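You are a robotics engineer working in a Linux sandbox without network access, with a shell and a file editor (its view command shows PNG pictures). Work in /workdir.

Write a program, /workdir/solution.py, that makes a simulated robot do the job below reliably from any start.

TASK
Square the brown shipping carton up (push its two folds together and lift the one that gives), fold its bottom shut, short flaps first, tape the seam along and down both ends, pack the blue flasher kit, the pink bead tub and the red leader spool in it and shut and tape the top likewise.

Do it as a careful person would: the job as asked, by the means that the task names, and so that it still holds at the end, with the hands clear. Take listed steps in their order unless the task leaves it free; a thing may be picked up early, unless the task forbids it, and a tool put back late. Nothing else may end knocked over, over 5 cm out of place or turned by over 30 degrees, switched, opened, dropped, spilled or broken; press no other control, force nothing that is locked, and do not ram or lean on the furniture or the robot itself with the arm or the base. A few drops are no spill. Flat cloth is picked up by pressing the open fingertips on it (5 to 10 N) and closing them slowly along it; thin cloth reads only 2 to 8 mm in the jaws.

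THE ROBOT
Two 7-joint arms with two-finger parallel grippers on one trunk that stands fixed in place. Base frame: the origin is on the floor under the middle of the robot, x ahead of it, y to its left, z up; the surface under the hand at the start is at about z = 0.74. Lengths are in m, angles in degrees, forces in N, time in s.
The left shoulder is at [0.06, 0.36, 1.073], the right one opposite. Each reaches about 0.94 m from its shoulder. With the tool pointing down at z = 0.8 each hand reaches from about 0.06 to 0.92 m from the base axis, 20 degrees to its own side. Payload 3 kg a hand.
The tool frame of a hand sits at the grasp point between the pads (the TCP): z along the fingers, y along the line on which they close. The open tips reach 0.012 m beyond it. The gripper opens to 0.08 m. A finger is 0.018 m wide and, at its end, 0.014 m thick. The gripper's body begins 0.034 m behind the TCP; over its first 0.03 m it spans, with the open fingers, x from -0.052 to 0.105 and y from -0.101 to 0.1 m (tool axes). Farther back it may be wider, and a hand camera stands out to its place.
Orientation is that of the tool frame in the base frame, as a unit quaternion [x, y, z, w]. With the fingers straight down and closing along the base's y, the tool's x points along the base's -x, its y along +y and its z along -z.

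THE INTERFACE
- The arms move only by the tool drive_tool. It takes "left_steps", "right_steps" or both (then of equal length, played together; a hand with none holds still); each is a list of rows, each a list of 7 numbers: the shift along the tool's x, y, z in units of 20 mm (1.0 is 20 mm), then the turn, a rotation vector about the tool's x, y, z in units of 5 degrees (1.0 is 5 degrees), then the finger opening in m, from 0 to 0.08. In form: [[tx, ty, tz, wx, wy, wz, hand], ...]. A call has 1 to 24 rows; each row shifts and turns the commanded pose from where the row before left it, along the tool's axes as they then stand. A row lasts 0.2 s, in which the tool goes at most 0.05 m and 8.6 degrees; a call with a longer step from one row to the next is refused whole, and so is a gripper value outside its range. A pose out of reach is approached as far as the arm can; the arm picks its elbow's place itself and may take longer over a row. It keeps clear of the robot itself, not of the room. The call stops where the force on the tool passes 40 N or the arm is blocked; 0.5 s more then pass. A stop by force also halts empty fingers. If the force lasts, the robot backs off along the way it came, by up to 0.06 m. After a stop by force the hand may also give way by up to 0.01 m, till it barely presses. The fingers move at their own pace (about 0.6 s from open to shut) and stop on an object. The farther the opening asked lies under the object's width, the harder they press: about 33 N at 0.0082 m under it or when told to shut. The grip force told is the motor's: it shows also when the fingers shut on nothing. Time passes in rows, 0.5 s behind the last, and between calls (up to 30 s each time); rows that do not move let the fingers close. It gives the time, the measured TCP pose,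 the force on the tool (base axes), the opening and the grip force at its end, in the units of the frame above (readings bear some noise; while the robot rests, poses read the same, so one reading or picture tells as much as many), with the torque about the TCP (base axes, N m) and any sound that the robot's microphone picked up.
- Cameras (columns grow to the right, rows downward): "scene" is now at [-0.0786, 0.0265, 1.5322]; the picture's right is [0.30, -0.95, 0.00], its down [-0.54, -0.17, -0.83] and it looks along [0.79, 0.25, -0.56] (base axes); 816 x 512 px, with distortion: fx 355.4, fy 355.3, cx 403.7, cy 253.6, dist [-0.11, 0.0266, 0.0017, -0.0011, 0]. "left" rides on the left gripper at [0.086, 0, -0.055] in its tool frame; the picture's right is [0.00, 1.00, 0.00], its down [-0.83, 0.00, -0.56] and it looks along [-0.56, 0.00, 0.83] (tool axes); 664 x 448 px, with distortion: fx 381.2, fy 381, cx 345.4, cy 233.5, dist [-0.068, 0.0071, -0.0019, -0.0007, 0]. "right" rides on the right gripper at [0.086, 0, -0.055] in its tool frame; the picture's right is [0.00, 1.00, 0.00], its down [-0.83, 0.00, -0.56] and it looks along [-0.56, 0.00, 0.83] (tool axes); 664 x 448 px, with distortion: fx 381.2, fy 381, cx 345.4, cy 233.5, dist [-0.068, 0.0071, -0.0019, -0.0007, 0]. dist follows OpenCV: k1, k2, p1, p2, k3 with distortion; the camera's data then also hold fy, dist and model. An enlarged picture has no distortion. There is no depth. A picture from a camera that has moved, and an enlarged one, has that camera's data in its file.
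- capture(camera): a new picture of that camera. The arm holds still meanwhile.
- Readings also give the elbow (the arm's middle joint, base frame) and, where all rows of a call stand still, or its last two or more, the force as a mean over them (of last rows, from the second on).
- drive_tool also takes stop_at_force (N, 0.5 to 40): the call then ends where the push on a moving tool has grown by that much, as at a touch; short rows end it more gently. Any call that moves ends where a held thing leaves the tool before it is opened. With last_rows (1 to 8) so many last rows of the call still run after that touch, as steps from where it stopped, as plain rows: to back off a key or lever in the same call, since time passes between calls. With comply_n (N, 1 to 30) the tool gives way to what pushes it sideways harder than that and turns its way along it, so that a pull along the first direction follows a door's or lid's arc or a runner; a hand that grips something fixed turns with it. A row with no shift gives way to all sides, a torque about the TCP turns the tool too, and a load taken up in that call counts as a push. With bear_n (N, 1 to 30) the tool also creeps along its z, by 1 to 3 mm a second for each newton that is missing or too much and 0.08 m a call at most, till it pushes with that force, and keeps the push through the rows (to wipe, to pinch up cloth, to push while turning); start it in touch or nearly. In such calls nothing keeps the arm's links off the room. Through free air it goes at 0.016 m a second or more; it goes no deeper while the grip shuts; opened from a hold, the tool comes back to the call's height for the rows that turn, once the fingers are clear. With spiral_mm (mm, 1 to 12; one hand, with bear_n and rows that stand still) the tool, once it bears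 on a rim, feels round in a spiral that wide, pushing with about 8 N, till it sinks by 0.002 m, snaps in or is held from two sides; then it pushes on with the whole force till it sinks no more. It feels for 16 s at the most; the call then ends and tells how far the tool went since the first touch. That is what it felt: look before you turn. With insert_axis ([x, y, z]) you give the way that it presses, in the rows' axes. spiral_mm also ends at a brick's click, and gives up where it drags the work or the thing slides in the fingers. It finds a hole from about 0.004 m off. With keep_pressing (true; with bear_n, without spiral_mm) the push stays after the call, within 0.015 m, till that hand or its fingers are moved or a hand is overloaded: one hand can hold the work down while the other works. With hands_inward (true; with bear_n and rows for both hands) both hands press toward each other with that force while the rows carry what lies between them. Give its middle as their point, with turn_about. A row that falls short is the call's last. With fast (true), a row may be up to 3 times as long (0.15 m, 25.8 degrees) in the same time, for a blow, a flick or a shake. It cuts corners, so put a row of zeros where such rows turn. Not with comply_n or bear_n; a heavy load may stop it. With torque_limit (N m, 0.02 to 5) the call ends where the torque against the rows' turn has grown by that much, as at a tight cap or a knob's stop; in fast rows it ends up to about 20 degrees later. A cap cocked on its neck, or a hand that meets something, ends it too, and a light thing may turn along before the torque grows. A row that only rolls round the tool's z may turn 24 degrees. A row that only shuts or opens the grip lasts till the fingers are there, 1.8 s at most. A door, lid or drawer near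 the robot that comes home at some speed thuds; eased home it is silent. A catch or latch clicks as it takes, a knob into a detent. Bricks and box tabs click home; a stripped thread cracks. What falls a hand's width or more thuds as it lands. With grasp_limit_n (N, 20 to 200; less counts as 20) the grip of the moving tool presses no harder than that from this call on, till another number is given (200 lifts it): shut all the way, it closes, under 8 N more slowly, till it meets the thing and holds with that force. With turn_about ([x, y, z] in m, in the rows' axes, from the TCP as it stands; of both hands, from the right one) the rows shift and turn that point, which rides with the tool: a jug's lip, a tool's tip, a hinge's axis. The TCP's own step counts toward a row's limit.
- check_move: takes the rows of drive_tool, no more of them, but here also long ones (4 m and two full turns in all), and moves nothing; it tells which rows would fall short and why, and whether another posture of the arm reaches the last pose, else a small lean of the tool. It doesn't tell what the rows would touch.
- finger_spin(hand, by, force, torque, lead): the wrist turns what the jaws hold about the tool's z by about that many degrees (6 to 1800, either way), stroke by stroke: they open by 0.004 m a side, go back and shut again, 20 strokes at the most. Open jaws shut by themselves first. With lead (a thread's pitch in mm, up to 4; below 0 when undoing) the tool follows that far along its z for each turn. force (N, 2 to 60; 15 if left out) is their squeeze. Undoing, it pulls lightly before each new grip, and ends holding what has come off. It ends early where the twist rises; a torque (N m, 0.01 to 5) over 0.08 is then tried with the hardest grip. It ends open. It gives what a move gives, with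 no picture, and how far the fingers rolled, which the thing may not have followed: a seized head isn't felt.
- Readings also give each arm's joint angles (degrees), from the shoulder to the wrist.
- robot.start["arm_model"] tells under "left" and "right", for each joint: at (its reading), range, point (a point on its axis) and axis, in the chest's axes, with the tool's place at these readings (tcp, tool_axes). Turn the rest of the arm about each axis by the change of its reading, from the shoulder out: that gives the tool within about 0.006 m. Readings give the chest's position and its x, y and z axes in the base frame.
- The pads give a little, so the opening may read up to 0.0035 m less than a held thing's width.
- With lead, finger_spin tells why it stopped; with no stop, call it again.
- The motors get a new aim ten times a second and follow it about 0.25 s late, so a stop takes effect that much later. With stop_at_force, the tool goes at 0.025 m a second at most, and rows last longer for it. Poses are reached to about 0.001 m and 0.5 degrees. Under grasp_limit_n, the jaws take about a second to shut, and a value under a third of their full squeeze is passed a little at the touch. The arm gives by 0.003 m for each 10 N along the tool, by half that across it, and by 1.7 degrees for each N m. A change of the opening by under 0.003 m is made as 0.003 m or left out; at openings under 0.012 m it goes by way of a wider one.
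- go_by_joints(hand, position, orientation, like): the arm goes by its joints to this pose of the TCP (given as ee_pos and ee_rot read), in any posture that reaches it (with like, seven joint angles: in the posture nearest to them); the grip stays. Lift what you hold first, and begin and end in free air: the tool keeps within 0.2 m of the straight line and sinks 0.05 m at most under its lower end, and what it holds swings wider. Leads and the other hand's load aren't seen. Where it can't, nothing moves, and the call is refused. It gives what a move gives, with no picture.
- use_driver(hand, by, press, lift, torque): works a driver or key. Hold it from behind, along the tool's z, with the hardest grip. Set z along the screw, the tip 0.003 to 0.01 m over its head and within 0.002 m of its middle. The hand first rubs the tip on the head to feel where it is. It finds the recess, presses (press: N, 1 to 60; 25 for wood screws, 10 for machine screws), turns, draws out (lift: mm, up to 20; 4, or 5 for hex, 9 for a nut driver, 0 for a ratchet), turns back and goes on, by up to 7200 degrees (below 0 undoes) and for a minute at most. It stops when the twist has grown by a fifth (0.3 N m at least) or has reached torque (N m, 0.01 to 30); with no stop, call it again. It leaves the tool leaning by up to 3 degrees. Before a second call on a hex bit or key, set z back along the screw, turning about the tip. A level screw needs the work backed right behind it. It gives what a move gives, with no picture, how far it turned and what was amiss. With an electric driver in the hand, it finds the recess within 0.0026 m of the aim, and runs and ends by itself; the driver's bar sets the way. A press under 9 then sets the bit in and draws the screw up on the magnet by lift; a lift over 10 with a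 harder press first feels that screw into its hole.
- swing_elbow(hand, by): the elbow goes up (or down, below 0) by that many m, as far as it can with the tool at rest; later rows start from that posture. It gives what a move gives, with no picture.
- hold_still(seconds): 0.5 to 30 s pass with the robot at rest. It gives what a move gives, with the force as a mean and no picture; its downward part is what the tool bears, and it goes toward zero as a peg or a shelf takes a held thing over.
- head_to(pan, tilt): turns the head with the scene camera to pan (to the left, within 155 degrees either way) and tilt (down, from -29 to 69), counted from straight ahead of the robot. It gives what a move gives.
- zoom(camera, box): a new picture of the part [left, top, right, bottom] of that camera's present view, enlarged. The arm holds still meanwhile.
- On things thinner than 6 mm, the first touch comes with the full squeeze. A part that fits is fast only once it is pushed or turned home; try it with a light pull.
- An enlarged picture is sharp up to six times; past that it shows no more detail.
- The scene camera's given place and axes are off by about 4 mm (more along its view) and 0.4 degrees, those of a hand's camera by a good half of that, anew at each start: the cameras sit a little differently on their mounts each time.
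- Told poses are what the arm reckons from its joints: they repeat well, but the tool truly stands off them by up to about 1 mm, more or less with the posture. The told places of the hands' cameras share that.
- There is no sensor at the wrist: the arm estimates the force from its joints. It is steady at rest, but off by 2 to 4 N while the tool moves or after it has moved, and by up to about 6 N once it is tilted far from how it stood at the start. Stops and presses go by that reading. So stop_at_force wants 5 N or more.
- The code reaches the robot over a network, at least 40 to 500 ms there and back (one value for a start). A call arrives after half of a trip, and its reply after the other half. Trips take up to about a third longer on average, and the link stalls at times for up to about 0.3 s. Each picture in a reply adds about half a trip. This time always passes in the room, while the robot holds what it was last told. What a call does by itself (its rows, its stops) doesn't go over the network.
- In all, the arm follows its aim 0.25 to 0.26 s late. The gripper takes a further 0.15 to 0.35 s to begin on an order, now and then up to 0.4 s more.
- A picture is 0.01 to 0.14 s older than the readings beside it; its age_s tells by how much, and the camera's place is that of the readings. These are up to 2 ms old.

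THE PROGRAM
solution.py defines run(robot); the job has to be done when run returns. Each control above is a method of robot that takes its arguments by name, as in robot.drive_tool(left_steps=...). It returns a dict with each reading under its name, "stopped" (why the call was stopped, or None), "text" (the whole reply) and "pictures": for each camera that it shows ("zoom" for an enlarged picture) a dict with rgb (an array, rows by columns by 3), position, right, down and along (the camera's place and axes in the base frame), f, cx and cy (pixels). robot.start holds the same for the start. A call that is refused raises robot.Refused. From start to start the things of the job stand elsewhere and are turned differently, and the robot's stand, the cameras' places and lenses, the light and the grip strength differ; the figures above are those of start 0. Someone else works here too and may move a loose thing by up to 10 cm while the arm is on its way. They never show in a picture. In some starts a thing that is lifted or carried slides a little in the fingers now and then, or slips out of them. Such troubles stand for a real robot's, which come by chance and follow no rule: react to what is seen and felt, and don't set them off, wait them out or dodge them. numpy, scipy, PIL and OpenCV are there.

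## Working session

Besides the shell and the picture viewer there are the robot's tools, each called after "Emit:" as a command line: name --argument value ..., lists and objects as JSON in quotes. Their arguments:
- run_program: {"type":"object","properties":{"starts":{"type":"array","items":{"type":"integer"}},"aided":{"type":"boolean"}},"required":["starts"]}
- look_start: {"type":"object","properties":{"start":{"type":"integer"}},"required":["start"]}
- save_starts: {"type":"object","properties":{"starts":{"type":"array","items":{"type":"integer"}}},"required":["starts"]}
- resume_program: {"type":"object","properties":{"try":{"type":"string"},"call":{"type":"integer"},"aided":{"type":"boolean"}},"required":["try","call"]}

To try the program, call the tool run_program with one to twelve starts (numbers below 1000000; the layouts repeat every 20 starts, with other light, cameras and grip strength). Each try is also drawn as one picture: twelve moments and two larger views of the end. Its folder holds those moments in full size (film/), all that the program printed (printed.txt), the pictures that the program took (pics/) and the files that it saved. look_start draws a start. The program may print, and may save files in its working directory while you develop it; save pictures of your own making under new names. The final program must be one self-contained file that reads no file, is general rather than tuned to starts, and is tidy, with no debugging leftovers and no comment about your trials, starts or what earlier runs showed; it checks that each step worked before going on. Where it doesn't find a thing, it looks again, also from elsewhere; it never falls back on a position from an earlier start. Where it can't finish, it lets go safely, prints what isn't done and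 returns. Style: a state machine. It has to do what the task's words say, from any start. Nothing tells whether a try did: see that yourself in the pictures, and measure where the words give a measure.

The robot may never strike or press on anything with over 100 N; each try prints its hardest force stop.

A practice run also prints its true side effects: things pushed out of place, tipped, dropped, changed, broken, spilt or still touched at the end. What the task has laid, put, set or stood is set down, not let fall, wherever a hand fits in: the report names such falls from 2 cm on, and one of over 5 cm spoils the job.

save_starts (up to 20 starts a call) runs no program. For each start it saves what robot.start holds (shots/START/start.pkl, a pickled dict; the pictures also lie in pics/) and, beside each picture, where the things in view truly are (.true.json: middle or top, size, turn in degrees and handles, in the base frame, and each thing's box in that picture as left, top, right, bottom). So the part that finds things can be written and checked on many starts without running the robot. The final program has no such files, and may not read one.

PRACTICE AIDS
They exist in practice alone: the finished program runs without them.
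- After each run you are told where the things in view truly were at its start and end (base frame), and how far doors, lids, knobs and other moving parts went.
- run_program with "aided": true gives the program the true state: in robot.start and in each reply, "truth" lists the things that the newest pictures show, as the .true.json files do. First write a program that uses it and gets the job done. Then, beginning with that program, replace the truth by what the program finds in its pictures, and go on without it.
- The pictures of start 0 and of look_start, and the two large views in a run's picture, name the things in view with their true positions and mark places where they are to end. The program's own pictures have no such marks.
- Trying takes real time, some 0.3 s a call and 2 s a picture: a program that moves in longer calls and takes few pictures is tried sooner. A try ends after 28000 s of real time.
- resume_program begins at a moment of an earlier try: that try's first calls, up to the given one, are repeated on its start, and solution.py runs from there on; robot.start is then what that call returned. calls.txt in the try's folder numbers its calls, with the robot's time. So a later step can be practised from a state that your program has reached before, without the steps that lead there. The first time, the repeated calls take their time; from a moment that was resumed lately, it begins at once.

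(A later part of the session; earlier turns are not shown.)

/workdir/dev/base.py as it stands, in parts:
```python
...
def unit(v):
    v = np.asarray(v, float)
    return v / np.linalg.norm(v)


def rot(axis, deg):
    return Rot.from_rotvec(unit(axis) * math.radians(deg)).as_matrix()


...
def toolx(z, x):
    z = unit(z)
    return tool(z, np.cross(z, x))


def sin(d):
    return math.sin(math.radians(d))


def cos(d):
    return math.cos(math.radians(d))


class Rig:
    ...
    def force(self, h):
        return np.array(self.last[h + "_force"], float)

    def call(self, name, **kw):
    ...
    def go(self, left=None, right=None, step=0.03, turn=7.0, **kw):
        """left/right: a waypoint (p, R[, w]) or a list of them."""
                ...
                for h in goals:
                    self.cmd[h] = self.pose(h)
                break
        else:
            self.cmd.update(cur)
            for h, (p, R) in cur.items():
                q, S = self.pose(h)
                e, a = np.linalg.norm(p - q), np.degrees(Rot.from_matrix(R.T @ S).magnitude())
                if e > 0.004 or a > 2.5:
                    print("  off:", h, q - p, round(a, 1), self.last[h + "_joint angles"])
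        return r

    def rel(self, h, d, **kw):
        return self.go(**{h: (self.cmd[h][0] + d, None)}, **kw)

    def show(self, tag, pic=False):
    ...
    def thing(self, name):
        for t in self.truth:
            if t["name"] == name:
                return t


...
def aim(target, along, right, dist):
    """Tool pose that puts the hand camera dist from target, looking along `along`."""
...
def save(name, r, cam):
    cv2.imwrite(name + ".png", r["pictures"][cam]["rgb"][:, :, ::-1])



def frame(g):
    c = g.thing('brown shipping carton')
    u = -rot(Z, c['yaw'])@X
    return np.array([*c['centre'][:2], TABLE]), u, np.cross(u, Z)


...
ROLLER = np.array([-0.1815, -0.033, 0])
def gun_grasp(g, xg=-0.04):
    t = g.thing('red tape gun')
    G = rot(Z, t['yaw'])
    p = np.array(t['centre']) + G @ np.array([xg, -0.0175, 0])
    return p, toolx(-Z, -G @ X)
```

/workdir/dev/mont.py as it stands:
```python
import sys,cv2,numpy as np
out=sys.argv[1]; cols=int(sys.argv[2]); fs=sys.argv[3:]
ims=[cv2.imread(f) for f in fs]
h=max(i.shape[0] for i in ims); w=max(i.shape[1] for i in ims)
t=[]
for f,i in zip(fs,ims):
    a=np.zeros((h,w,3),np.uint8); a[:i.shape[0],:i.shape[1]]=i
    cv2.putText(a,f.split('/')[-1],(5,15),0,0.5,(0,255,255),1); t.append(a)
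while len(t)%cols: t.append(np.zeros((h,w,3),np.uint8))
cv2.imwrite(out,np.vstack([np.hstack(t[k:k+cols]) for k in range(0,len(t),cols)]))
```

View /tmp/m.png

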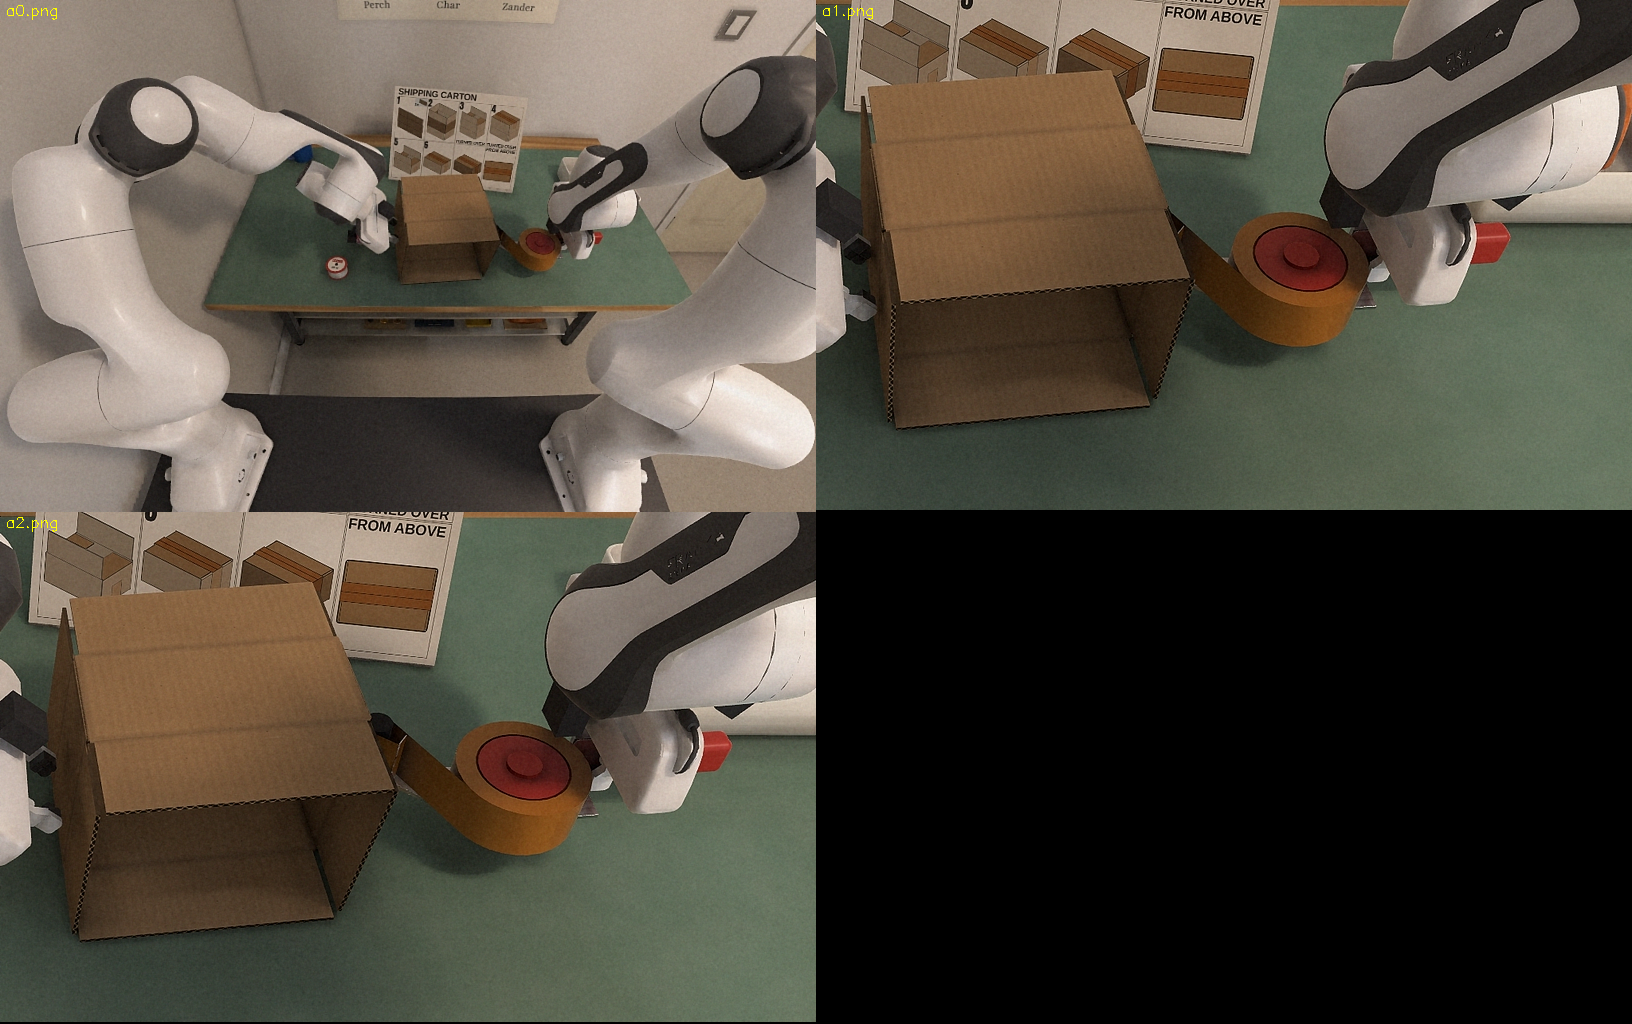

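```bash
cd /workdir; cat > dev/e3.py <<'E'
def run(robot):
    g = Rig(robot)
    g.show('free',True)
    O,u,w=frame(g)
    save('b0',g.call('capture',camera='right'),'right')
    g.go(right=(g.cmd['right'][0]-0.06*u,None),step=0.01); g.show('away',True)
    save('b1',g.call('zoom',camera='scene',box=[420,150,660,300]),'zoom')
    g.rel('left',0.15*Z+0.05*u)
    g.go(right=(g.cmd['right'][0]-0.03*u+0.1*Z,None),step=0.01); g.show('away',True)
    p,R=g.cmd['right']
    g.go(right=(p,rot(Z,-50)@R))
    g.go(right=(p,rot(w,-35)@rot(Z,-20)@R))
    save('b2',g.call('capture',camera='right'),'right')
    save('b3',g.call('zoom',camera='scene',box=[420,150,660,300]),'zoom')
E
cat dev/base.py dev/e3.py > solution.py; tail -1 runs/028_start0/calls.txt
```

```text
71 124.4 s capture
```

Emit:
resume_program --try "028_start0" --call 71 --aided true

```text
start 0: the program ran to its end; ended at 141 s after 12 calls; force stops 0; side effects: tape gun is still touched; picture: runs/029_start0/film.png
truly, at the start (base frame, m): brown shipping carton middle [0.587, -0.047, 0.742], turned -85.0 degrees; blue flasher kit middle [0.748, 0.19, 0.755], turned 27.0 degrees; brown shipping carton inside top [0.543, -0.051, 0.818], turned -85.0 degrees; pink bead tub middle [0.622, 0.13, 0.757], turned -90.0 degrees; red leader spool middle [0.499, 0.186, 0.756], turned -101.0 degrees; brown shipping carton back wall middle [0.6, -0.196, 0.751], turned to 178.0 degrees (shut 90.0, open 0.0); brown shipping carton back bottom flap middle [0.512, -0.204, 0.751], turned to 0.0 degrees (shut 90.0, open 0.0); brown shipping carton back top flap middle [0.689, -0.189, 0.751], turned to 0.0 degrees (shut 90.0, open 0.0); brown shipping carton front bottom flap middle [0.499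, -0.055, 0.742], turned to 0.0 degrees (shut 90.0, open 0.0); brown shipping carton left wall middle [0.584, -0.012, 0.748], turned to 2.0 degrees (shut 90.0, open 0.0); brown shipping carton left bottom flap middle [0.5, -0.019, 0.748], turned to 0.0 degrees (shut 90.0, open 0.0); brown shipping carton front top flap middle [0.676, -0.039, 0.742], turned to 0.0 degrees (shut 90.0, open 0.0); brown shipping carton left top flap middle [0.669, -0.005, 0.748], turned to 0.0 degrees (shut 90.0, open 0.0); red tape gun middle [0.625, -0.404, 0.769], turned 8.0 degrees; carton leaflet middle [0.955, -0.16, 0.873], turned -99.0 degrees
truly, at the end (base frame, m): brown shipping carton middle [0.619, -0.086, 0.742], turned -83.0 degrees; blue flasher kit middle [0.748, 0.19, 0.755], turned 27.0 degrees; pink bead tub middle [0.622, 0.13, 0.757], turned -90.0 degrees; red leader spool middle [0.499, 0.186, 0.756], turned -101.0 degrees; red tape gun middle [0.623, -0.484, 0.894], turned 70.0 degrees; brown shipping carton left wall middle [0.607, 0.016, 0.818], turned to 82.6 degrees (shut 90.0, open 0.0); brown shipping carton left bottom flap middle [0.523, 0.006, 0.818], turned to 0.0 degrees (shut 90.0, open 0.0); brown shipping carton left top flap middle [0.692, 0.026, 0.818], turned to 0.0 degrees (shut 90.0, open 0.0); brown shipping carton back wall middle [0.621, -0.105, 0.894], turned to 97.4 degrees (shut 90.0, open 0.0); brown shipping carton back bottom flap middle [0.533, -0.115, 0.894], turned to 0.0 degrees (shut 90.0, open 0.0); brown shipping carton back top flap middle [0.71, -0.095, 0.894], turned to 0.0 degrees (shut 90.0, open 0.0); orange club t-shirt middle [0.839, -0.636, 0.779], its own corners (two of the hem, then the upper outer ends) [[0.743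, -0.651, 0.746], [0.832, -0.669, 0.746], [0.912, -0.699, 0.745], [0.803, -0.554, 0.745]], the middle of its top edge [0.938, -0.599, 0.755], 21% lying open; shirt basket middle [0.84, -0.64, 0.772], turned -90.0 degrees; brown shipping carton front bottom flap middle [0.531, -0.096, 0.742], turned to 0.0 degrees (shut 90.0, open 0.0); brown shipping carton front top flap middle [0.707, -0.076, 0.742], turned to 0.2 degrees (shut 90.0, open 0.0); brown shipping carton right wall middle [0.633, -0.206, 0.818], turned to 82.6 degrees (shut 90.0, open 0.0)
truly, parts that move: brown shipping carton back wall turns from 90 (shut) to 0 (open) degrees: 178 at the start, 91.5 to 178 on the way, 97.4 at the end; brown shipping carton back bottom flap turns from 90 (shut) to 0 (open) degrees: 0 at the start, 0 to 0 on the way, 0 at the end; brown shipping carton back top flap turns from 90 (shut) to 0 (open) degrees: 0 at the start, 0 to 0 on the way, 0 at the end; brown shipping carton front bottom flap turns from 90 (shut) to 0 (open) degrees: 0 at the start, 0 to 0 on the way, 0 at the end; brown shipping carton left wall turns from 90 (shut) to 0 (open) degrees: 2 at the start, 2 to 88.6 on the way, 82.6 at the end; brown shipping carton left bottom flap turns from 90 (shut) to 0 (open) degrees: 0 at the start, 0 to 0 on the way, 0 at the end; brown shipping carton front top flap turns from 90 (shut) to 0 (open) degrees: 0 at the start, 0 to 0.2 on the way, 0.2 at the end; brown shipping carton left top flap turns from 90 (shut) to 0 (open) degrees: 0 at the start, 0 to 0 on the way, 0 at the end
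[1] free: FL [2.4 2.2 1. ] FR [-0.8 -0.8 -4.3] | C[0.619, -0.086, 0.742] y-83 t0 bbf=0 btf=0 bw=97 fbf=0 ftf=0 lbf=0 ltf=0 lw=83 rbf=-0 rtf=-0 rw=83
[4] away: FL [2.4 2.2 1. ] FR [-1.1  2.3 -4.1] | C[0.619, -0.086, 0.742] y-83 t0 bbf=0 btf=0 bw=97 fbf=0 ftf=0 lbf=0 ltf=0 lw=83 rbf=-0 rw=83
[8] away: FL [1.5 1.5 1.3] FR [-1.5 -1.7 -5.3] | C[0.619, -0.086, 0.742] y-83 t0 bbf=0 btf=0 bw=97 fbf=0 ftf=0 lbf=0 ltf=0 lw=83 rw=83
```

```bash
cd /workdir; python dev/mont.py /tmp/m.png 2 runs/029_start0/b?.png
```

```text
(no output)
```

View /tmp/m.png

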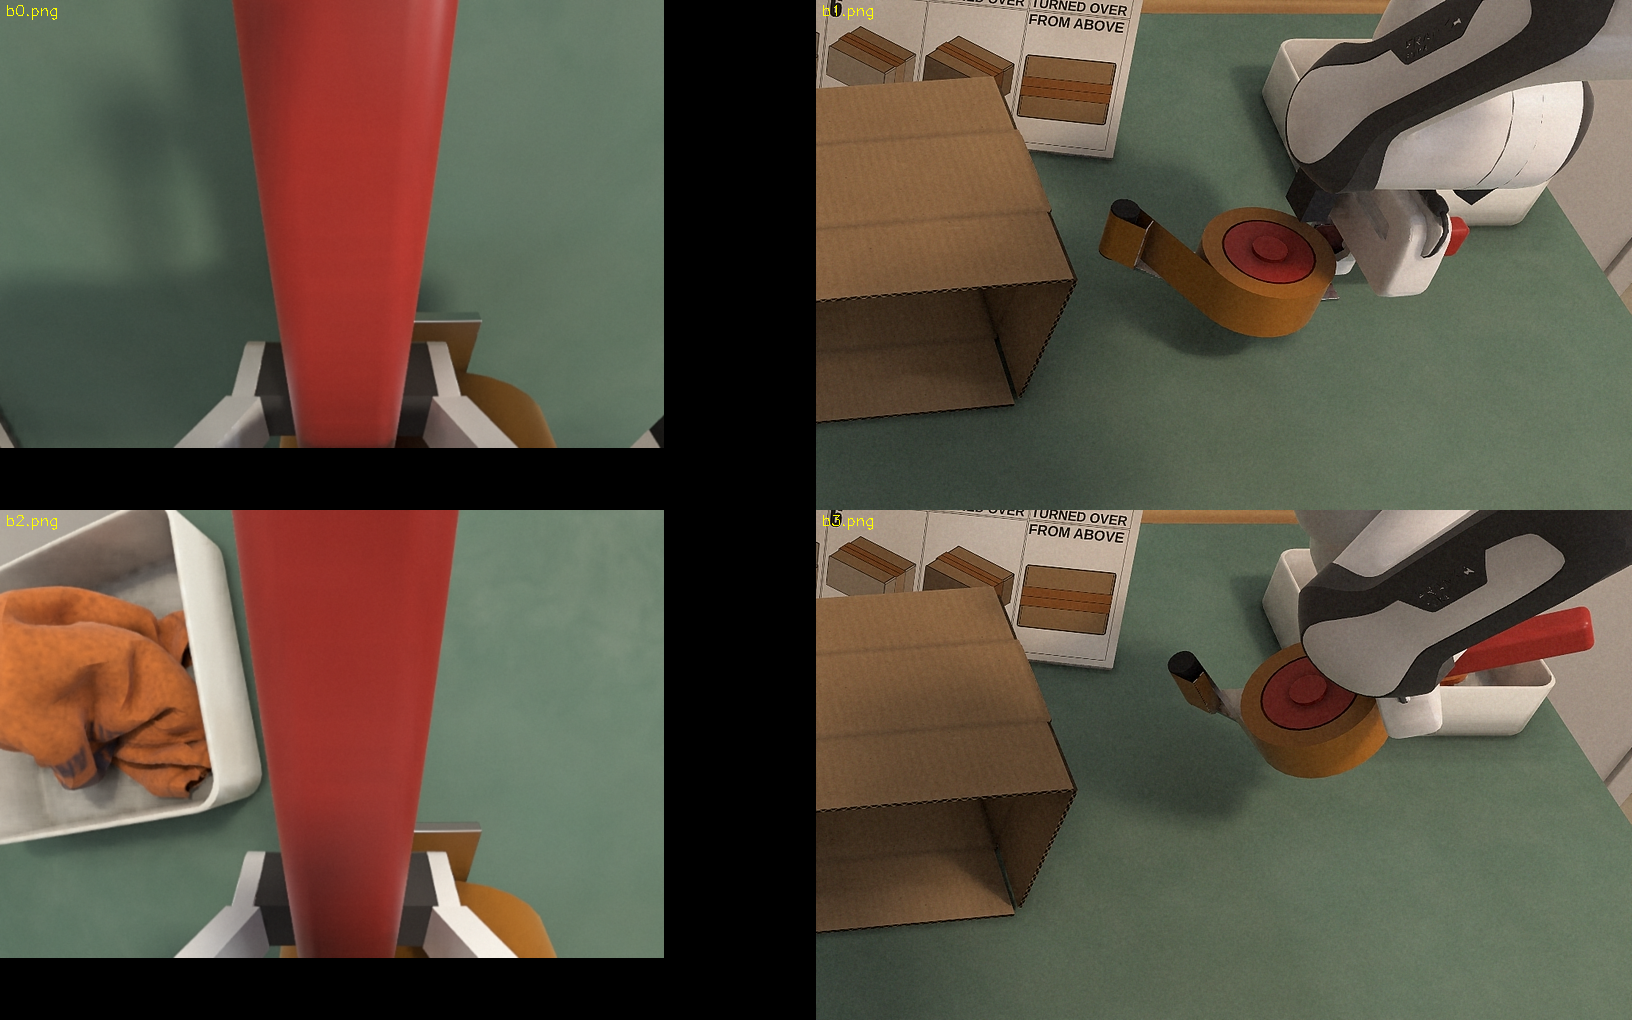

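```bash
cd /workdir; cat > dev/e3.py <<'E'
def run(robot):
    g = Rig(robot)
    g.show('free',True)
    O,u,w=frame(g)
    p=np.array([0.5874,-0.4272,0.7695]); R=toolx(-Z,-rot(Z,7)@X)
    g.go(right=[(p+0.1*Z,R),(p+0.005*Z,R),(p,R)]); g.go(right=(p,R,0.06)); g.go(right=(p+0.15*Z,R))
    C=O+0.078*Z-0.125*u
    g.go(right=aim(C,unit(u-0.5*Z),w*-1,0.25))
    save('b2',g.call('capture',camera='right'),'right')
E
cat dev/base.py dev/e3.py > solution.py; tail -1 runs/029_start0/calls.txt
```

```text
83 140.7 s zoom
```

Emit:
resume_program --try "029_start0" --call 79 --aided true

```text
start 0: the program ran to its end; ended at 148 s after 6 calls; force stops 0; side effects: none; picture: runs/030_start0/film.png
truly, at the start (base frame, m): brown shipping carton middle [0.587, -0.047, 0.742], turned -85.0 degrees; blue flasher kit middle [0.748, 0.19, 0.755], turned 27.0 degrees; brown shipping carton inside top [0.543, -0.051, 0.818], turned -85.0 degrees; pink bead tub middle [0.622, 0.13, 0.757], turned -90.0 degrees; red leader spool middle [0.499, 0.186, 0.756], turned -101.0 degrees; brown shipping carton back wall middle [0.6, -0.196, 0.751], turned to 178.0 degrees (shut 90.0, open 0.0); brown shipping carton back bottom flap middle [0.512, -0.204, 0.751], turned to 0.0 degrees (shut 90.0, open 0.0); brown shipping carton back top flap middle [0.689, -0.189, 0.751], turned to 0.0 degrees (shut 90.0, open 0.0); brown shipping carton front bottom flap middle [0.499, -0.055, 0.742], turned to 0.0 degrees (shut 90.0, open 0.0); brown shipping carton left wall middle [0.584, -0.012, 0.748], turned to 2.0 degrees (shut 90.0, open 0.0); brown shipping carton left bottom flap middle [0.5, -0.019, 0.748], turned to 0.0 degrees (shut 90.0, open 0.0); brown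 shipping carton front top flap middle [0.676, -0.039, 0.742], turned to 0.0 degrees (shut 90.0, open 0.0); brown shipping carton left top flap middle [0.669, -0.005, 0.748], turned to 0.0 degrees (shut 90.0, open 0.0); red tape gun middle [0.625, -0.404, 0.769], turned 8.0 degrees; carton leaflet middle [0.955, -0.16, 0.873], turned -99.0 degrees
truly, at the end (base frame, m): brown shipping carton middle [0.619, -0.086, 0.742], turned -83.0 degrees; blue flasher kit middle [0.748, 0.19, 0.755], turned 27.0 degrees; pink bead tub middle [0.622, 0.13, 0.757], turned -90.0 degrees; red leader spool middle [0.499, 0.186, 0.756], turned -101.0 degrees; brown shipping carton right wall middle [0.633, -0.206, 0.818], turned to 82.6 degrees (shut 90.0, open 0.0); red tape gun middle [0.624, -0.405, 0.769], turned 7.0 degrees; brown shipping carton left wall middle [0.607, 0.016, 0.818], turned to 82.6 degrees (shut 90.0, open 0.0); brown shipping carton left bottom flap middle [0.523, 0.006, 0.818], turned to 0.0 degrees (shut 90.0, open 0.0); brown shipping carton right top flap middle [0.717, -0.197, 0.818], turned to -0.0 degrees (shut 90.0, open 0.0); brown shipping carton right bottom flap middle [0.549, -0.216, 0.818], turned to -0.0 degrees (shut 90.0, open 0.0); brown shipping carton left top flap middle [0.692, 0.026, 0.818], turned to 0.0 degrees (shut 90.0, open 0.0); brown shipping carton back wall middle [0.621, -0.105, 0.894], turned to 97.4 degrees (shut 90.0, open 0.0); brown shipping carton back bottom flap middle [0.533, -0.115, 0.894], turned to 0.0 degrees (shut 90.0, open 0.0); brown shipping carton back top flap middle [0.71, -0.095, 0.894], turned to 0.0 degrees (shut 90.0, open 0.0); brown shipping carton front bottom flap middle [0.531, -0.096, 0.742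], turned to 0.0 degrees (shut 90.0, open 0.0); brown shipping carton front top flap middle [0.707, -0.076, 0.742], turned to 0.2 degrees (shut 90.0, open 0.0)
truly, parts that move: brown shipping carton back wall turns from 90 (shut) to 0 (open) degrees: 178 at the start, 97.4 to 178 on the way, 97.4 at the end; brown shipping carton back bottom flap turns from 90 (shut) to 0 (open) degrees: 0 at the start, 0 to 0 on the way, 0 at the end; brown shipping carton back top flap turns from 90 (shut) to 0 (open) degrees: 0 at the start, 0 to 0 on the way, 0 at the end; brown shipping carton front bottom flap turns from 90 (shut) to 0 (open) degrees: 0 at the start, 0 to 0 on the way, 0 at the end; brown shipping carton left wall turns from 90 (shut) to 0 (open) degrees: 2 at the start, 2 to 82.6 on the way, 82.6 at the end; brown shipping carton left bottom flap turns from 90 (shut) to 0 (open) degrees: 0 at the start, 0 to 0 on the way, 0 at the end; brown shipping carton front top flap turns from 90 (shut) to 0 (open) degrees: 0 at the start, 0 to 0.2 on the way, 0.2 at the end; brown shipping carton left top flap turns from 90 (shut) to 0 (open) degrees: 0 at the start, 0 to 0 on the way, 0 at the end
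[1] free: FL [1.4 1.5 1.4] FR [-1.8 -1.7 -5.5] | C[0.619, -0.086, 0.742] y-83 t0 bbf=0 btf=0 bw=97 fbf=0 ftf=0 lbf=0 ltf=0 lw=83 rw=83
```

View /workdir/runs/030_start0/b2.png

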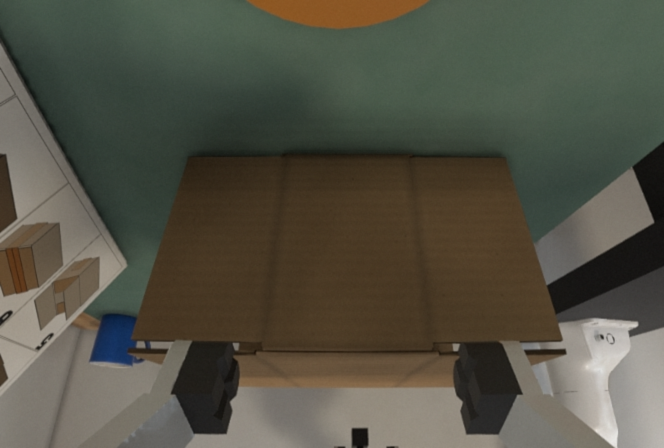

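```bash
cd /workdir; cat >> dev/base.py <<'E'


def gunpose(P, n, t, phi, roller=ROLLER):
    xg = cos(phi)*n+sin(phi)*t
    R = toolx(-np.cross(t, n), -xg)
    return P-R@roller, R, 0.0
E
cat > dev/e3.py <<'E'
def run(robot):
    g = Rig(robot)
    g.show('free',True)
    p,R=gun_grasp(g)
    g.go(right=[(p+0.1*Z,R,0.06),(p,R)])
    g.go(right=(p,R,0.0)); g.call('hold_still',seconds=1)
    g.go(right=(p+0.25*Z,R))
    t=rot(Z,215)@X; n=-Z
    P=np.array([0.62,-0.10,0.751+0.012])
    g.go(right=gunpose(P+0.1*Z,n,t,0))
    g.go(right=gunpose(P+0.01*Z,n,t,0))
    g.show('pre',True)
    def f(tag):
        print(g.n,tag,'FR',np.array([t,Z])@g.force('right'),g.last['right_torque'],g.last['text'][-150:] if 'ound' in g.last['text'] else '')
    f('free')
    for d in (0.002,-0.002,-0.005,-0.008):
        g.go(right=gunpose(P+d*Z,n,t,0),step=0.002); f(d)
    for s in (0.01,0.03,0.05):
        g.go(right=gunpose(P+d*Z+s*t,n,t,0),step=0.003); f(s)
    save('a0',g.call('zoom',camera='scene',box=[380,150,620,300]),'zoom')
    g.go(right=gunpose(P+0.02*Z+s*t,n,t,0),step=0.003); f('up')
    save('a1',g.call('zoom',camera='scene',box=[380,150,620,300]),'zoom')
    g.show('end',True)
    print(g.thing('red tape gun')); print(g.last['text'])
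E
cat dev/base.py dev/e3.py > solution.py
```

```text
(no output)
```

Emit:
resume_program --try "010_start0" --call 2 --aided true

```text
start 0: the program ran to its end; ended at 38 s after 19 calls; force stops 0; side effects: tape gun is still touched; picture: runs/031_start0/film.png
truly, at the start (base frame, m): brown shipping carton middle [0.587, -0.047, 0.742], turned -85.0 degrees; blue flasher kit middle [0.748, 0.19, 0.755], turned 27.0 degrees; brown shipping carton inside top [0.543, -0.051, 0.818], turned -85.0 degrees; pink bead tub middle [0.622, 0.13, 0.757], turned -90.0 degrees; red leader spool middle [0.499, 0.186, 0.756], turned -101.0 degrees; brown shipping carton back wall middle [0.6, -0.196, 0.751], turned to 178.0 degrees (shut 90.0, open 0.0); brown shipping carton back bottom flap middle [0.512, -0.204, 0.751], turned to 0.0 degrees (shut 90.0, open 0.0); brown shipping carton back top flap middle [0.689, -0.189, 0.751], turned to 0.0 degrees (shut 90.0, open 0.0); brown shipping carton front bottom flap middle [0.499, -0.055, 0.742], turned to 0.0 degrees (shut 90.0, open 0.0); brown shipping carton left wall middle [0.584, -0.012, 0.748], turned to 2.0 degrees (shut 90.0, open 0.0); brown shipping carton left bottom flap middle [0.5, -0.019, 0.748], turned to 0.0 degrees (shut 90.0, open 0.0); brown shipping carton front top flap middle [0.676, -0.039, 0.742], turned to 0.0 degrees (shut 90.0, open 0.0); brown shipping carton left top flap middle [0.669, -0.005, 0.748], turned to 0.0 degrees (shut 90.0, open 0.0); red tape gun middle [0.625, -0.404, 0.769], turned 8.0 degrees; carton leaflet middle [0.955, -0.16, 0.873], turned -99.0 degrees
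truly, at the end (base frame, m): brown shipping carton middle [0.587, -0.047, 0.742], turned -85.0 degrees; blue flasher kit middle [0.748, 0.19, 0.755], turned 27.0 degrees; brown shipping carton inside top [0.543, -0.051, 0.818], turned -85.0 degrees; pink bead tub middle [0.622, 0.13, 0.757], turned -90.0 degrees; red leader spool middle [0.499, 0.186, 0.756], turned -101.0 degrees; red tape gun middle [0.619, -0.101, 0.925], turned -126.0 degrees; brown shipping carton back wall middle [0.6, -0.197, 0.751], turned to 178.0 degrees (shut 90.0, open 0.0); brown shipping carton left wall middle [0.584, -0.012, 0.748], turned to 2.0 degrees (shut 90.0, open 0.0); brown shipping carton back top flap middle [0.688, -0.189, 0.751], turned to 0.0 degrees (shut 90.0, open 0.0); brown shipping carton front top flap middle [0.676, -0.04, 0.742], turned to 0.0 degrees (shut 90.0, open 0.0); brown shipping carton left top flap middle [0.669, -0.005, 0.748], turned to 0.0 degrees (shut 90.0, open 0.0); brown shipping carton back bottom flap middle [0.511, -0.204, 0.751], turned to 0.0 degrees (shut 90.0, open 0.0); brown shipping carton front bottom flap middle [0.499, -0.055, 0.742], turned to 0.0 degrees (shut 90.0, open 0.0); brown shipping carton left bottom flap middle [0.5, -0.019, 0.748], turned to 0.0 degrees (shut 90.0, open 0.0); brown shipping carton right bottom flap middle [0.518, -0.239, 0.744], turned to -0.0 degrees (shut 90.0, open 0.0); carton leaflet middle [0.955, -0.16, 0.873], turned -99.0 degrees
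truly, parts that move: brown shipping carton back wall turns from 90 (shut) to 0 (open) degrees: 178 at the start, 178 to 178 on the way, 178 at the end; brown shipping carton back bottom flap turns from 90 (shut) to 0 (open) degrees: 0 at the start, 0 to 0 on the way, 0 at the end; brown shipping carton back top flap turns from 90 (shut) to 0 (open) degrees: 0 at the start, 0 to 0 on the way, 0 at the end; brown shipping carton front bottom flap turns from 90 (shut) to 0 (open) degrees: 0 at the start, 0 to 0 on the way, 0 at the end; brown shipping carton left wall turns from 90 (shut) to 0 (open) degrees: 2 at the start, 2 to 2 on the way, 2 at the end; brown shipping carton left bottom flap turns from 90 (shut) to 0 (open) degrees: 0 at the start, 0 to 0 on the way, 0 at the end; brown shipping carton front top flap turns from 90 (shut) to 0 (open) degrees: 0 at the start, 0 to 0 on the way, 0 at the end; brown shipping carton left top flap turns from 90 (shut) to 0 (open) degrees: 0 at the start, 0 to 0 on the way, 0 at the end
[1] free: FL [ 1.2  1.9 -1.2] FR [-1.9 -0.4 -1.2] | C[0.587, -0.047, 0.742] y-85 t0 bbf=0 bw=178
[8] pre: FL [-0.8  1.5 -0.8] FR [ 0.9 -3.2 -2.7] | C[0.587, -0.047, 0.742] y-85 t0 bbf=0 btf=0 bw=178 fbf=0 ftf=0 lbf=0 ltf=0 lw=2
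8 free FR [ 1.0982 -2.7   ] [-0.32, 0.18, 0.03] 
9 0.002 FR [ 1.1963 -2.    ] [-0.42, 0.08, 0.11] 
10 -0.002 FR [0.2871 6.5   ] [-0.55, 0.2, 0.12] 
  off: right [ 0.0008 -0.0009  0.0064] 0.4 [3.4, 55.7, 4.4, 73.5, 68.0, 110.0, 48.2]
11 -0.005 FR [-0.9746 11.5   ] [-0.59, 0.42, 0.11] 
  off: right [ 0.0008 -0.0009  0.0093] 0.3 [3.4, 55.8, 4.4, 73.5, 68.0, 110.0, 48.2]
12 -0.008 FR [-1.6136 18.    ] [-0.65, 0.54, 0.1] 
  off: right [ 0.0007 -0.0001  0.0095] 0.1 [4.3, 54.0, 2.4, 76.4, 68.7, 110.7, 46.3]
13 0.01 FR [-3.1949 18.1   ] [-0.45, 0.44, 0.14] 
  off: right [0.0004 0.0004 0.0091] 0.1 [3.9, 50.7, 1.9, 82.0, 67.7, 110.6, 43.6]
14 0.03 FR [-1.72 16.6 ] [-0.31, 0.44, -0.08] 
  off: right [0.0001 0.0004 0.0089] 0.3 [3.4, 47.8, 1.4, 87.0, 66.6, 110.5, 41.4]
15 0.05 FR [-2.6294 18.7   ] [-0.4, 0.5, 0.09] 
17 up FR [-0.5324 -2.5   ] [-0.43, 0.2, 0.04] 
[19] end: FL [-0.6  1.6  0. ] FR [ 1.  -0.5 -2.5] | C[0.587, -0.047, 0.742] y-85 t0 bbf=0 btf=0 bw=178 fbf=0 ftf=0 lbf=0 ltf=0 lw=2 rbf=-0
{'name': 'red tape gun', 'centre': [0.619, -0.101, 0.925], 'size': [0.307, 0.125, 0.058], 'yaw': -127.0, 'tilt': 90, 'foot_top_z': [0.771, 1.079], 'handles': [[0.605, -0.11, 1.018]]}
t: 36.7
left_ee_pos: [0.4504, 0.2999, 1.099]
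left_ee_rot: [0.0, 1.0, 0.0, 0.0]
left_force: [-0.6, 1.6, 0.0]
left_torque: [-0.11, -0.01, 0.03]
left_gripper_width: 0.08
left_grip_force: 0.0
left_joint angles: [5.7, -28.2, 2.7, 142.7, 1.4, 65.5, 7.6]
left_elbow: [-0.017, 0.3638, 1.39]
right_ee_pos: [0.6054, -0.1114, 0.9649]
right_ee_rot: [0.327, 0.628, 0.326, -0.627]
right_force: [1.0, -0.5, -2.5]
right_torque: [-0.43, 0.2, 0.04]
right_gripper_width: 0.0221
right_grip_force: 33.1
right_joint angles: [2.9, 45.3, 1.7, 88.5, 66.7, 110.9, 42.2]
right_elbow: [0.3421, -0.343, 1.237]
right joints allow a turn about the tool's z of: [70.0, -290.0]
chest position: [0.0001, -0.0, 1.0731]
chest axes: [[1.0, 0.0, -0.0001], [0.0, 1.0, 0.0], [0.0001, 0.0, 1.0]]
head pan, tilt: [0.1, 50.1]
```

```bash
cd /workdir; python dev/mont.py /tmp/m.png 2 runs/031_start0/a?.png
```

```text
(no output)
```

View /tmp/m.png

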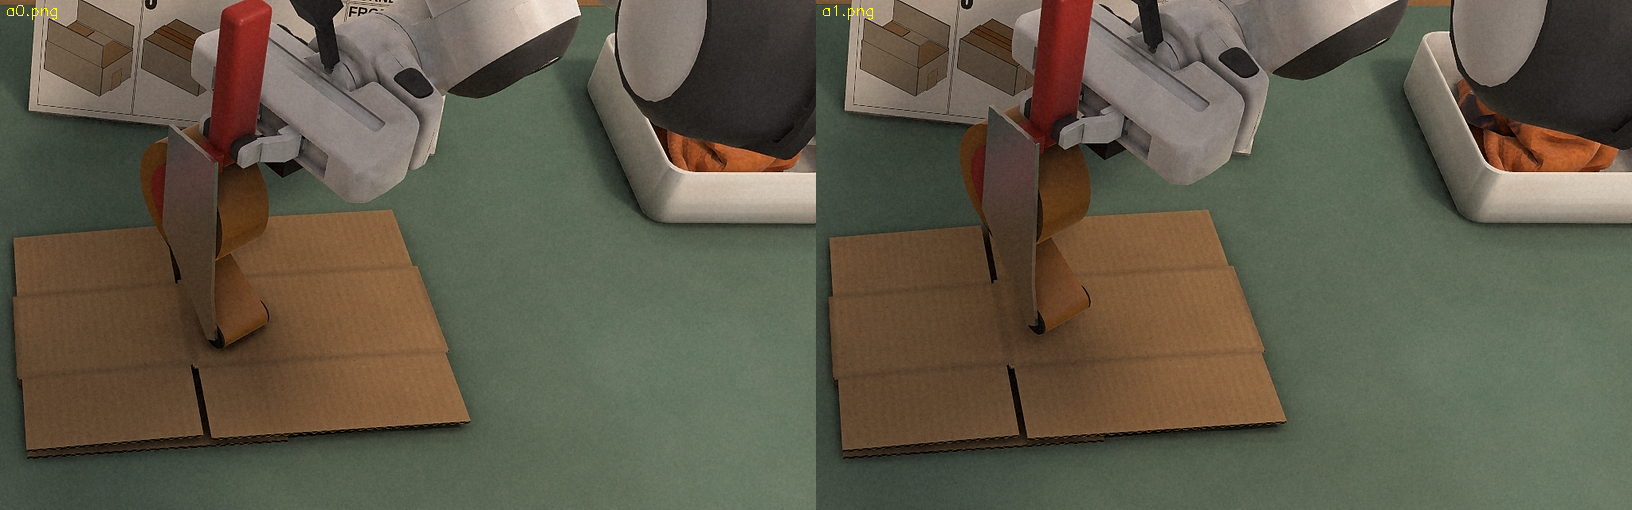

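```bash
cd /workdir; cat > dev/e3.py <<'E'
def run(robot):
    g = Rig(robot)
    g.show('free',True)
    t=rot(Z,215)@X; n=-Z
    P=np.array([0.62,-0.10,0.751+0.012])
    def f(tag):
        print(g.n,tag,'FR',np.array([t,Z])@g.force('right'),g.last['right_torque'],g.last['text'][-150:] if 'ound' in g.last['text'] else '')
    k=0
    for phi,sg in ((25,1),(40,1),(48,1),(-35,1),(-60,1),(-20,-1)):
        Q=P+(0 if sg>0 else 0.05)*t
        g.go(right=gunpose(Q+0.01*Z,n,t,phi)); f(('pre',phi))
        d=-0.002
        g.go(right=gunpose(Q+d*Z,n,t,phi),step=0.002); f(d)
        g.go(right=gunpose(Q+d*Z+0.05*t*sg,n,t,phi),step=0.003); f('s')
        g.go(right=gunpose(Q+0.02*Z+0.05*t*sg,n,t,phi),step=0.004)
        save(f'a{k}',g.call('zoom',camera='scene',box=[380,170,560,290]),'zoom'); k+=1
    g.show('end',True)
E
cat dev/base.py dev/e3.py > solution.py;  tail -1 runs/031_start0/calls.txt
```

```text
21 37.6 s capture
```

Emit:
resume_program --try "031_start0" --call 10 --aided true

```text
start 0: the program ran to its end; ended at 91 s after 32 calls; force stops 0; side effects: tape gun is still touched; picture: runs/032_start0/film.png
truly, at the start (base frame, m): brown shipping carton middle [0.587, -0.047, 0.742], turned -85.0 degrees; blue flasher kit middle [0.748, 0.19, 0.755], turned 27.0 degrees; brown shipping carton inside top [0.543, -0.051, 0.818], turned -85.0 degrees; pink bead tub middle [0.622, 0.13, 0.757], turned -90.0 degrees; red leader spool middle [0.499, 0.186, 0.756], turned -101.0 degrees; brown shipping carton back wall middle [0.6, -0.196, 0.751], turned to 178.0 degrees (shut 90.0, open 0.0); brown shipping carton back bottom flap middle [0.512, -0.204, 0.751], turned to 0.0 degrees (shut 90.0, open 0.0); brown shipping carton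 back top flap middle [0.689, -0.189, 0.751], turned to 0.0 degrees (shut 90.0, open 0.0); brown shipping carton front bottom flap middle [0.499, -0.055, 0.742], turned to 0.0 degrees (shut 90.0, open 0.0); brown shipping carton left wall middle [0.584, -0.012, 0.748], turned to 2.0 degrees (shut 90.0, open 0.0); brown shipping carton left bottom flap middle [0.5, -0.019, 0.748], turned to 0.0 degrees (shut 90.0, open 0.0); brown shipping carton front top flap middle [0.676, -0.039, 0.742], turned to 0.0 degrees (shut 90.0, open 0.0); brown shipping carton left top flap middle [0.669, -0.005, 0.748], turned to 0.0 degrees (shut 90.0, open 0.0); red tape gun middle [0.625, -0.404, 0.769], turned 8.0 degrees; carton leaflet middle [0.955, -0.16, 0.873], turned -99.0 degrees
truly, at the end (base frame, m): brown shipping carton middle [0.587, -0.047, 0.742], turned -85.0 degrees; blue flasher kit middle [0.748, 0.19, 0.755], turned 27.0 degrees; brown shipping carton inside top [0.543, -0.051, 0.818], turned -85.0 degrees; pink bead tub middle [0.622, 0.13, 0.757], turned -90.0 degrees; red leader spool middle [0.499, 0.186, 0.756], turned -101.0 degrees; red tape gun middle [0.562, -0.135, 0.951], turned 43.0 degrees; brown shipping carton back bottom flap middle [0.512, -0.204, 0.751], turned to 0.5 degrees (shut 90.0, open 0.0); brown shipping carton back wall middle [0.6, -0.196, 0.751], turned to 178.0 degrees (shut 90.0, open 0.0); brown shipping carton right bottom flap middle [0.519, -0.239, 0.744], turned to -0.0 degrees (shut 90.0, open 0.0); brown shipping carton front bottom flap middle [0.499, -0.055, 0.742], turned to 0.0 degrees (shut 90.0, open 0.0); brown shipping carton left bottom flap middle [0.5, -0.019, 0.748], turned to 0.0 degrees (shut 90.0, open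 0.0); brown shipping carton left wall middle [0.584, -0.012, 0.748], turned to 2.0 degrees (shut 90.0, open 0.0); brown shipping carton back top flap middle [0.689, -0.189, 0.751], turned to 0.2 degrees (shut 90.0, open 0.0); brown shipping carton front top flap middle [0.676, -0.039, 0.742], turned to 0.0 degrees (shut 90.0, open 0.0); brown shipping carton left top flap middle [0.669, -0.005, 0.748], turned to 0.0 degrees (shut 90.0, open 0.0); carton leaflet middle [0.955, -0.16, 0.873], turned -99.0 degrees
truly, parts that move: brown shipping carton back wall turns from 90 (shut) to 0 (open) degrees: 178 at the start, 178 to 178 on the way, 178 at the end; brown shipping carton back bottom flap turns from 90 (shut) to 0 (open) degrees: 0 at the start, 0 to 0.5 on the way, 0.5 at the end; brown shipping carton back top flap turns from 90 (shut) to 0 (open) degrees: 0 at the start, 0 to 0.2 on the way, 0.2 at the end; brown shipping carton front bottom flap turns from 90 (shut) to 0 (open) degrees: 0 at the start, 0 to 0 on the way, 0 at the end; brown shipping carton left wall turns from 90 (shut) to 0 (open) degrees: 2 at the start, 2 to 2 on the way, 2 at the end; brown shipping carton left bottom flap turns from 90 (shut) to 0 (open) degrees: 0 at the start, 0 to 0 on the way, 0 at the end; brown shipping carton front top flap turns from 90 (shut) to 0 (open) degrees: 0 at the start, 0 to 0 on the way, 0 at the end; brown shipping carton left top flap turns from 90 (shut) to 0 (open) degrees: 0 at the start, 0 to 0 on the way, 0 at the end
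185  0.0187] 5.7 [3.5, 89.6, 23.6, 23.4, 56.5, 109.6, 102.0]
8 -0.002 FR [-1.3515 -5.6   ] [-0.1, 0.05, 0.28] 
  off: right [-0.0274 -0.0192  0.0145] 4.7 [-4.8, 68.8, 21.5, 61.9, 55.0, 102.7, 87.7]
9 s FR [-1.8512  2.3   ] [-0.42, 0.7, 0.25] 
  off: right [-0.0295 -0.0205  0.0139] 5.9 [-5.7, 65.4, 22.0, 65.1, 55.4, 102.5, 87.0]
  off: right [-0.0418 -0.0292  0.0257] 7.7 [2.9, 90.3, 26.2, 22.9, 53.9, 109.5, 108.3]
12 ('pre', 48) FR [-0.7125 -1.4   ] [-0.32, 0.0, 0.13] 
  off: right [-0.0431 -0.0294  0.0273] 7.6 [0.1, 91.3, 36.6, 25.1, 43.0, 107.1, 108.0]
13 -0.002 FR [-0.5896 -2.6   ] [-0.34, -0.13, 0.19] 
  off: right [-0.0428 -0.0292  0.0235] 7.2 [-14.0, 73.7, 37.4, 64.0, 41.0, 95.9, 96.4]
14 s FR [-2.8998  7.3   ] [-0.19, 0.32, 0.11] 
  off: right [-0.0453 -0.0316  0.0203] 7.7 [-15.2, 70.6, 37.9, 67.3, 41.7, 95.3, 96.2]
  off: right [-0.0517 -0.0333 -0.0039] 7.2 [-49.6, 50.8, 53.3, 115.8, 34.4, 85.4, 4.0]
17 ('pre', -35) FR [ 1.5322 -2.6   ] [-0.2, 0.41, -0.16] 
  off: right [-0.0506 -0.0323 -0.0034] 7.7 [-48.6, 52.3, 52.3, 115.0, 33.7, 85.0, 3.0]
18 -0.002 FR [-0.9581 -1.6   ] [-0.22, 0.24, 0.29] 
  off: right [-0.0501 -0.0322 -0.01  ] 7.8 [-53.9, 48.0, 51.9, 122.6, 32.9, 85.5, -1.2]
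19 s FR [-0.3277 -0.4   ] [-0.17, 0.2, 0.02] 
  off: right [-0.0526 -0.0338 -0.0103] 7.5 [-56.4, 45.5, 54.5, 124.1, 34.1, 86.7, 0.1]
  off: right [-0.0464 -0.0289 -0.0117] 7.3 [-56.3, 55.8, 52.4, 122.4, 26.2, 81.3, -24.7]
22 ('pre', -60) FR [-0.3684 -2.4   ] [-0.35, 0.31, 0.2] 
  off: right [-0.0448 -0.0284 -0.0112] 8.4 [-55.4, 57.4, 51.3, 121.4, 25.3, 80.8, -26.0]
23 -0.002 FR [-1.8839  0.7   ] [-0.19, -0.19, 0.24] 
  off: right [-0.0439 -0.027  -0.0186] 8.1 [-60.4, 54.6, 50.4, 127.7, 23.0, 81.0, -28.8]
24 s FR [-0.4584  4.    ] [0.08, -0.4, 0.02] 
  off: right [-0.0459 -0.0285 -0.0198] 7.4 [-62.2, 51.6, 52.3, 129.3, 24.7, 82.4, -27.8]
  off: right [-0.0524 -0.0327 -0.0054] 7.8 [-48.2, 46.4, 51.4, 116.7, 37.8, 88.0, 16.6]
27 ('pre', -20) FR [-0.8188 -1.3   ] [-0.54, -0.02, -0.12] 
  off: right [-0.0511 -0.033  -0.0052] 7.5 [-47.9, 48.3, 51.0, 116.2, 36.4, 86.9, 16.8]
28 -0.002 FR [-1.2696 -2.6   ] [-0.44, 0.22, 0.22] 
  off: right [-0.0514 -0.0337  0.0015] 7.5 [-42.1, 52.5, 50.7, 107.5, 37.0, 87.0, 20.9]
29 s FR [ 0.107 -1.9  ] [-0.58, 0.16, -0.05] 
  off: right [-0.053  -0.0347  0.001 ] 7.5 [-43.5, 50.0, 52.1, 108.7, 38.5, 87.9, 21.8]
[32] end: FL [ 1.4  1.1 -1.8] FR [ 3.4 -2.1 -1.9] | C[0.587, -0.047, 0.742] y-85 t0 bbf=0 btf=0 bw=178 fbf=0 ftf=0 lbf=0 ltf=0 lw=2 rbf=-0
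```

```bash
cd /workdir; python dev/mont.py /tmp/m.png 2 runs/032_start0/a?.png; python -c "
import cv2;i=cv2.imread('/tmp/m.png');cv2.imwrite('/tmp/m.png',cv2.resize(i,None,fx=0.75,fy=0.75,interpolation=cv2.INTER_AREA))"
```

```text
(no output)
```

View /tmp/m.png

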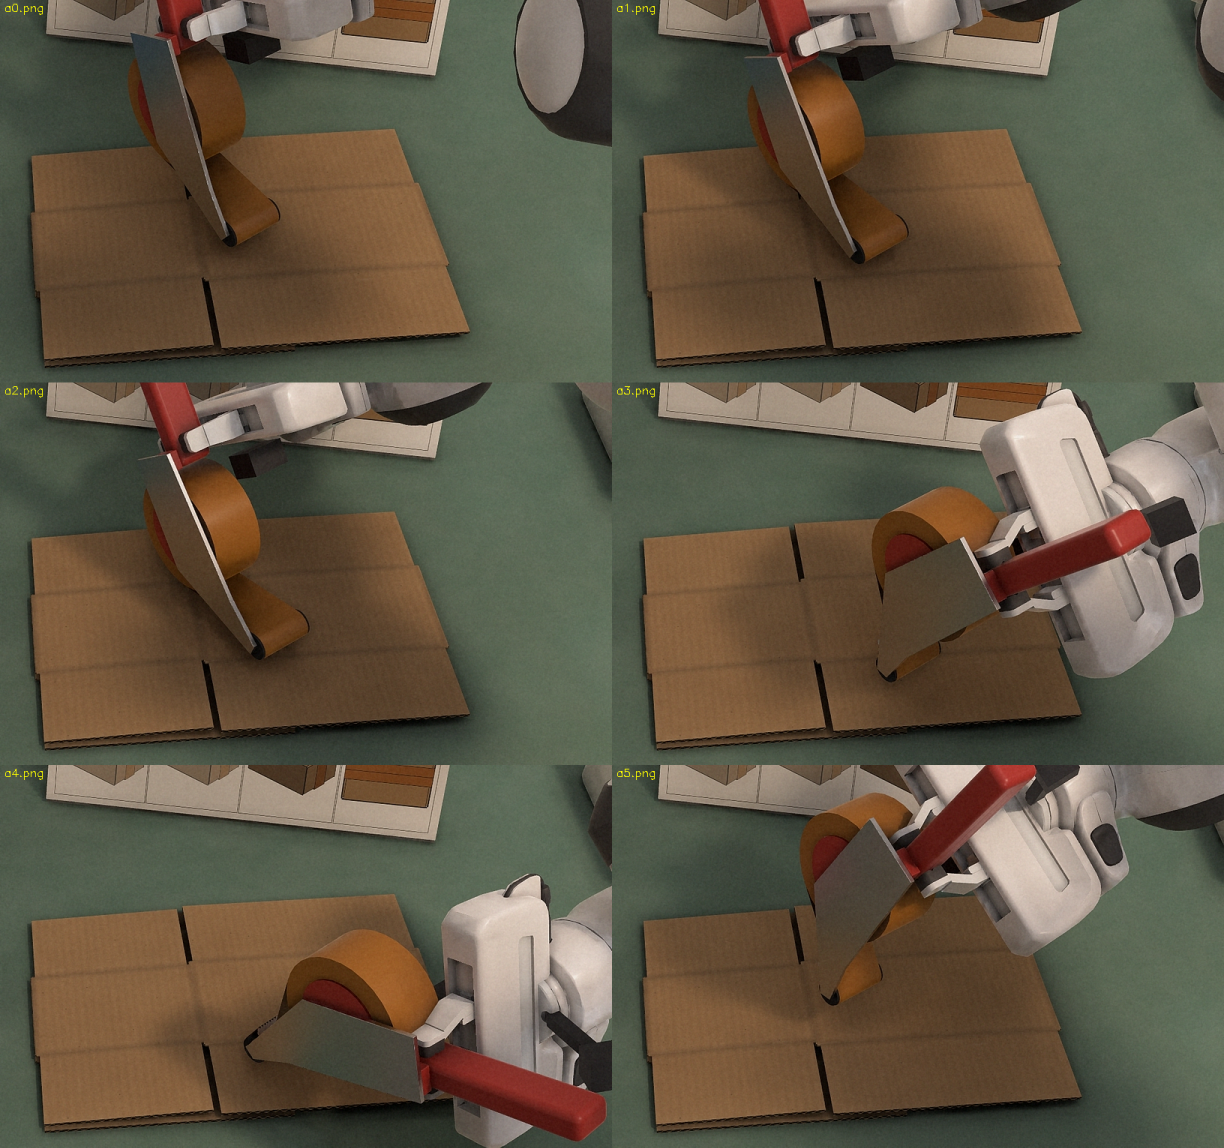

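```bash
cd /workdir; cat > dev/e3.py <<'E'
def run(robot):
    g = Rig(robot)
    g.show('free',True)
    t=rot(Z,225)@X; n=-Z
    P=np.array([0.55,-0.14,0.751+0.012])
    def f(tag):
        print(g.n,tag,'FR',np.array([t,Z])@g.force('right'),g.last['right_torque'],g.last['text'][-150:] if 'ound' in g.last['text'] else '')
    k=0
    for phi,sg in ((25,1),(40,1),(48,1),(-35,1),(-60,1),(-20,-1)):
        Q=P+(0 if sg>0 else 0.05)*t
        g.go(right=gunpose(Q+0.01*Z,n,t,phi))
        d=-0.003
        g.go(right=gunpose(Q+d*Z,n,t,phi),step=0.002); f(phi)
        g.go(right=gunpose(Q+d*Z+0.05*t*sg,n,t,phi),step=0.003); f('s')
        g.go(right=gunpose(Q+0.02*Z+0.05*t*sg,n,t,phi),step=0.004)
        save(f'a{k}',g.call('zoom',camera='scene',box=[380,190,560,310]),'zoom'); k+=1
    g.go(right=gunpose(P+0.1*Z+0.25*X,n,t,40)); print({k:v for k,v in g.last.items() if k not in('truth','pictures') and 'left' not in k})
E
sed -i 's/if e > 0.004 or a > 2.5:/if e > 0.012 or a > 3:/' dev/base.py
cat dev/base.py dev/e3.py > solution.py
```

```text
(no output)
```

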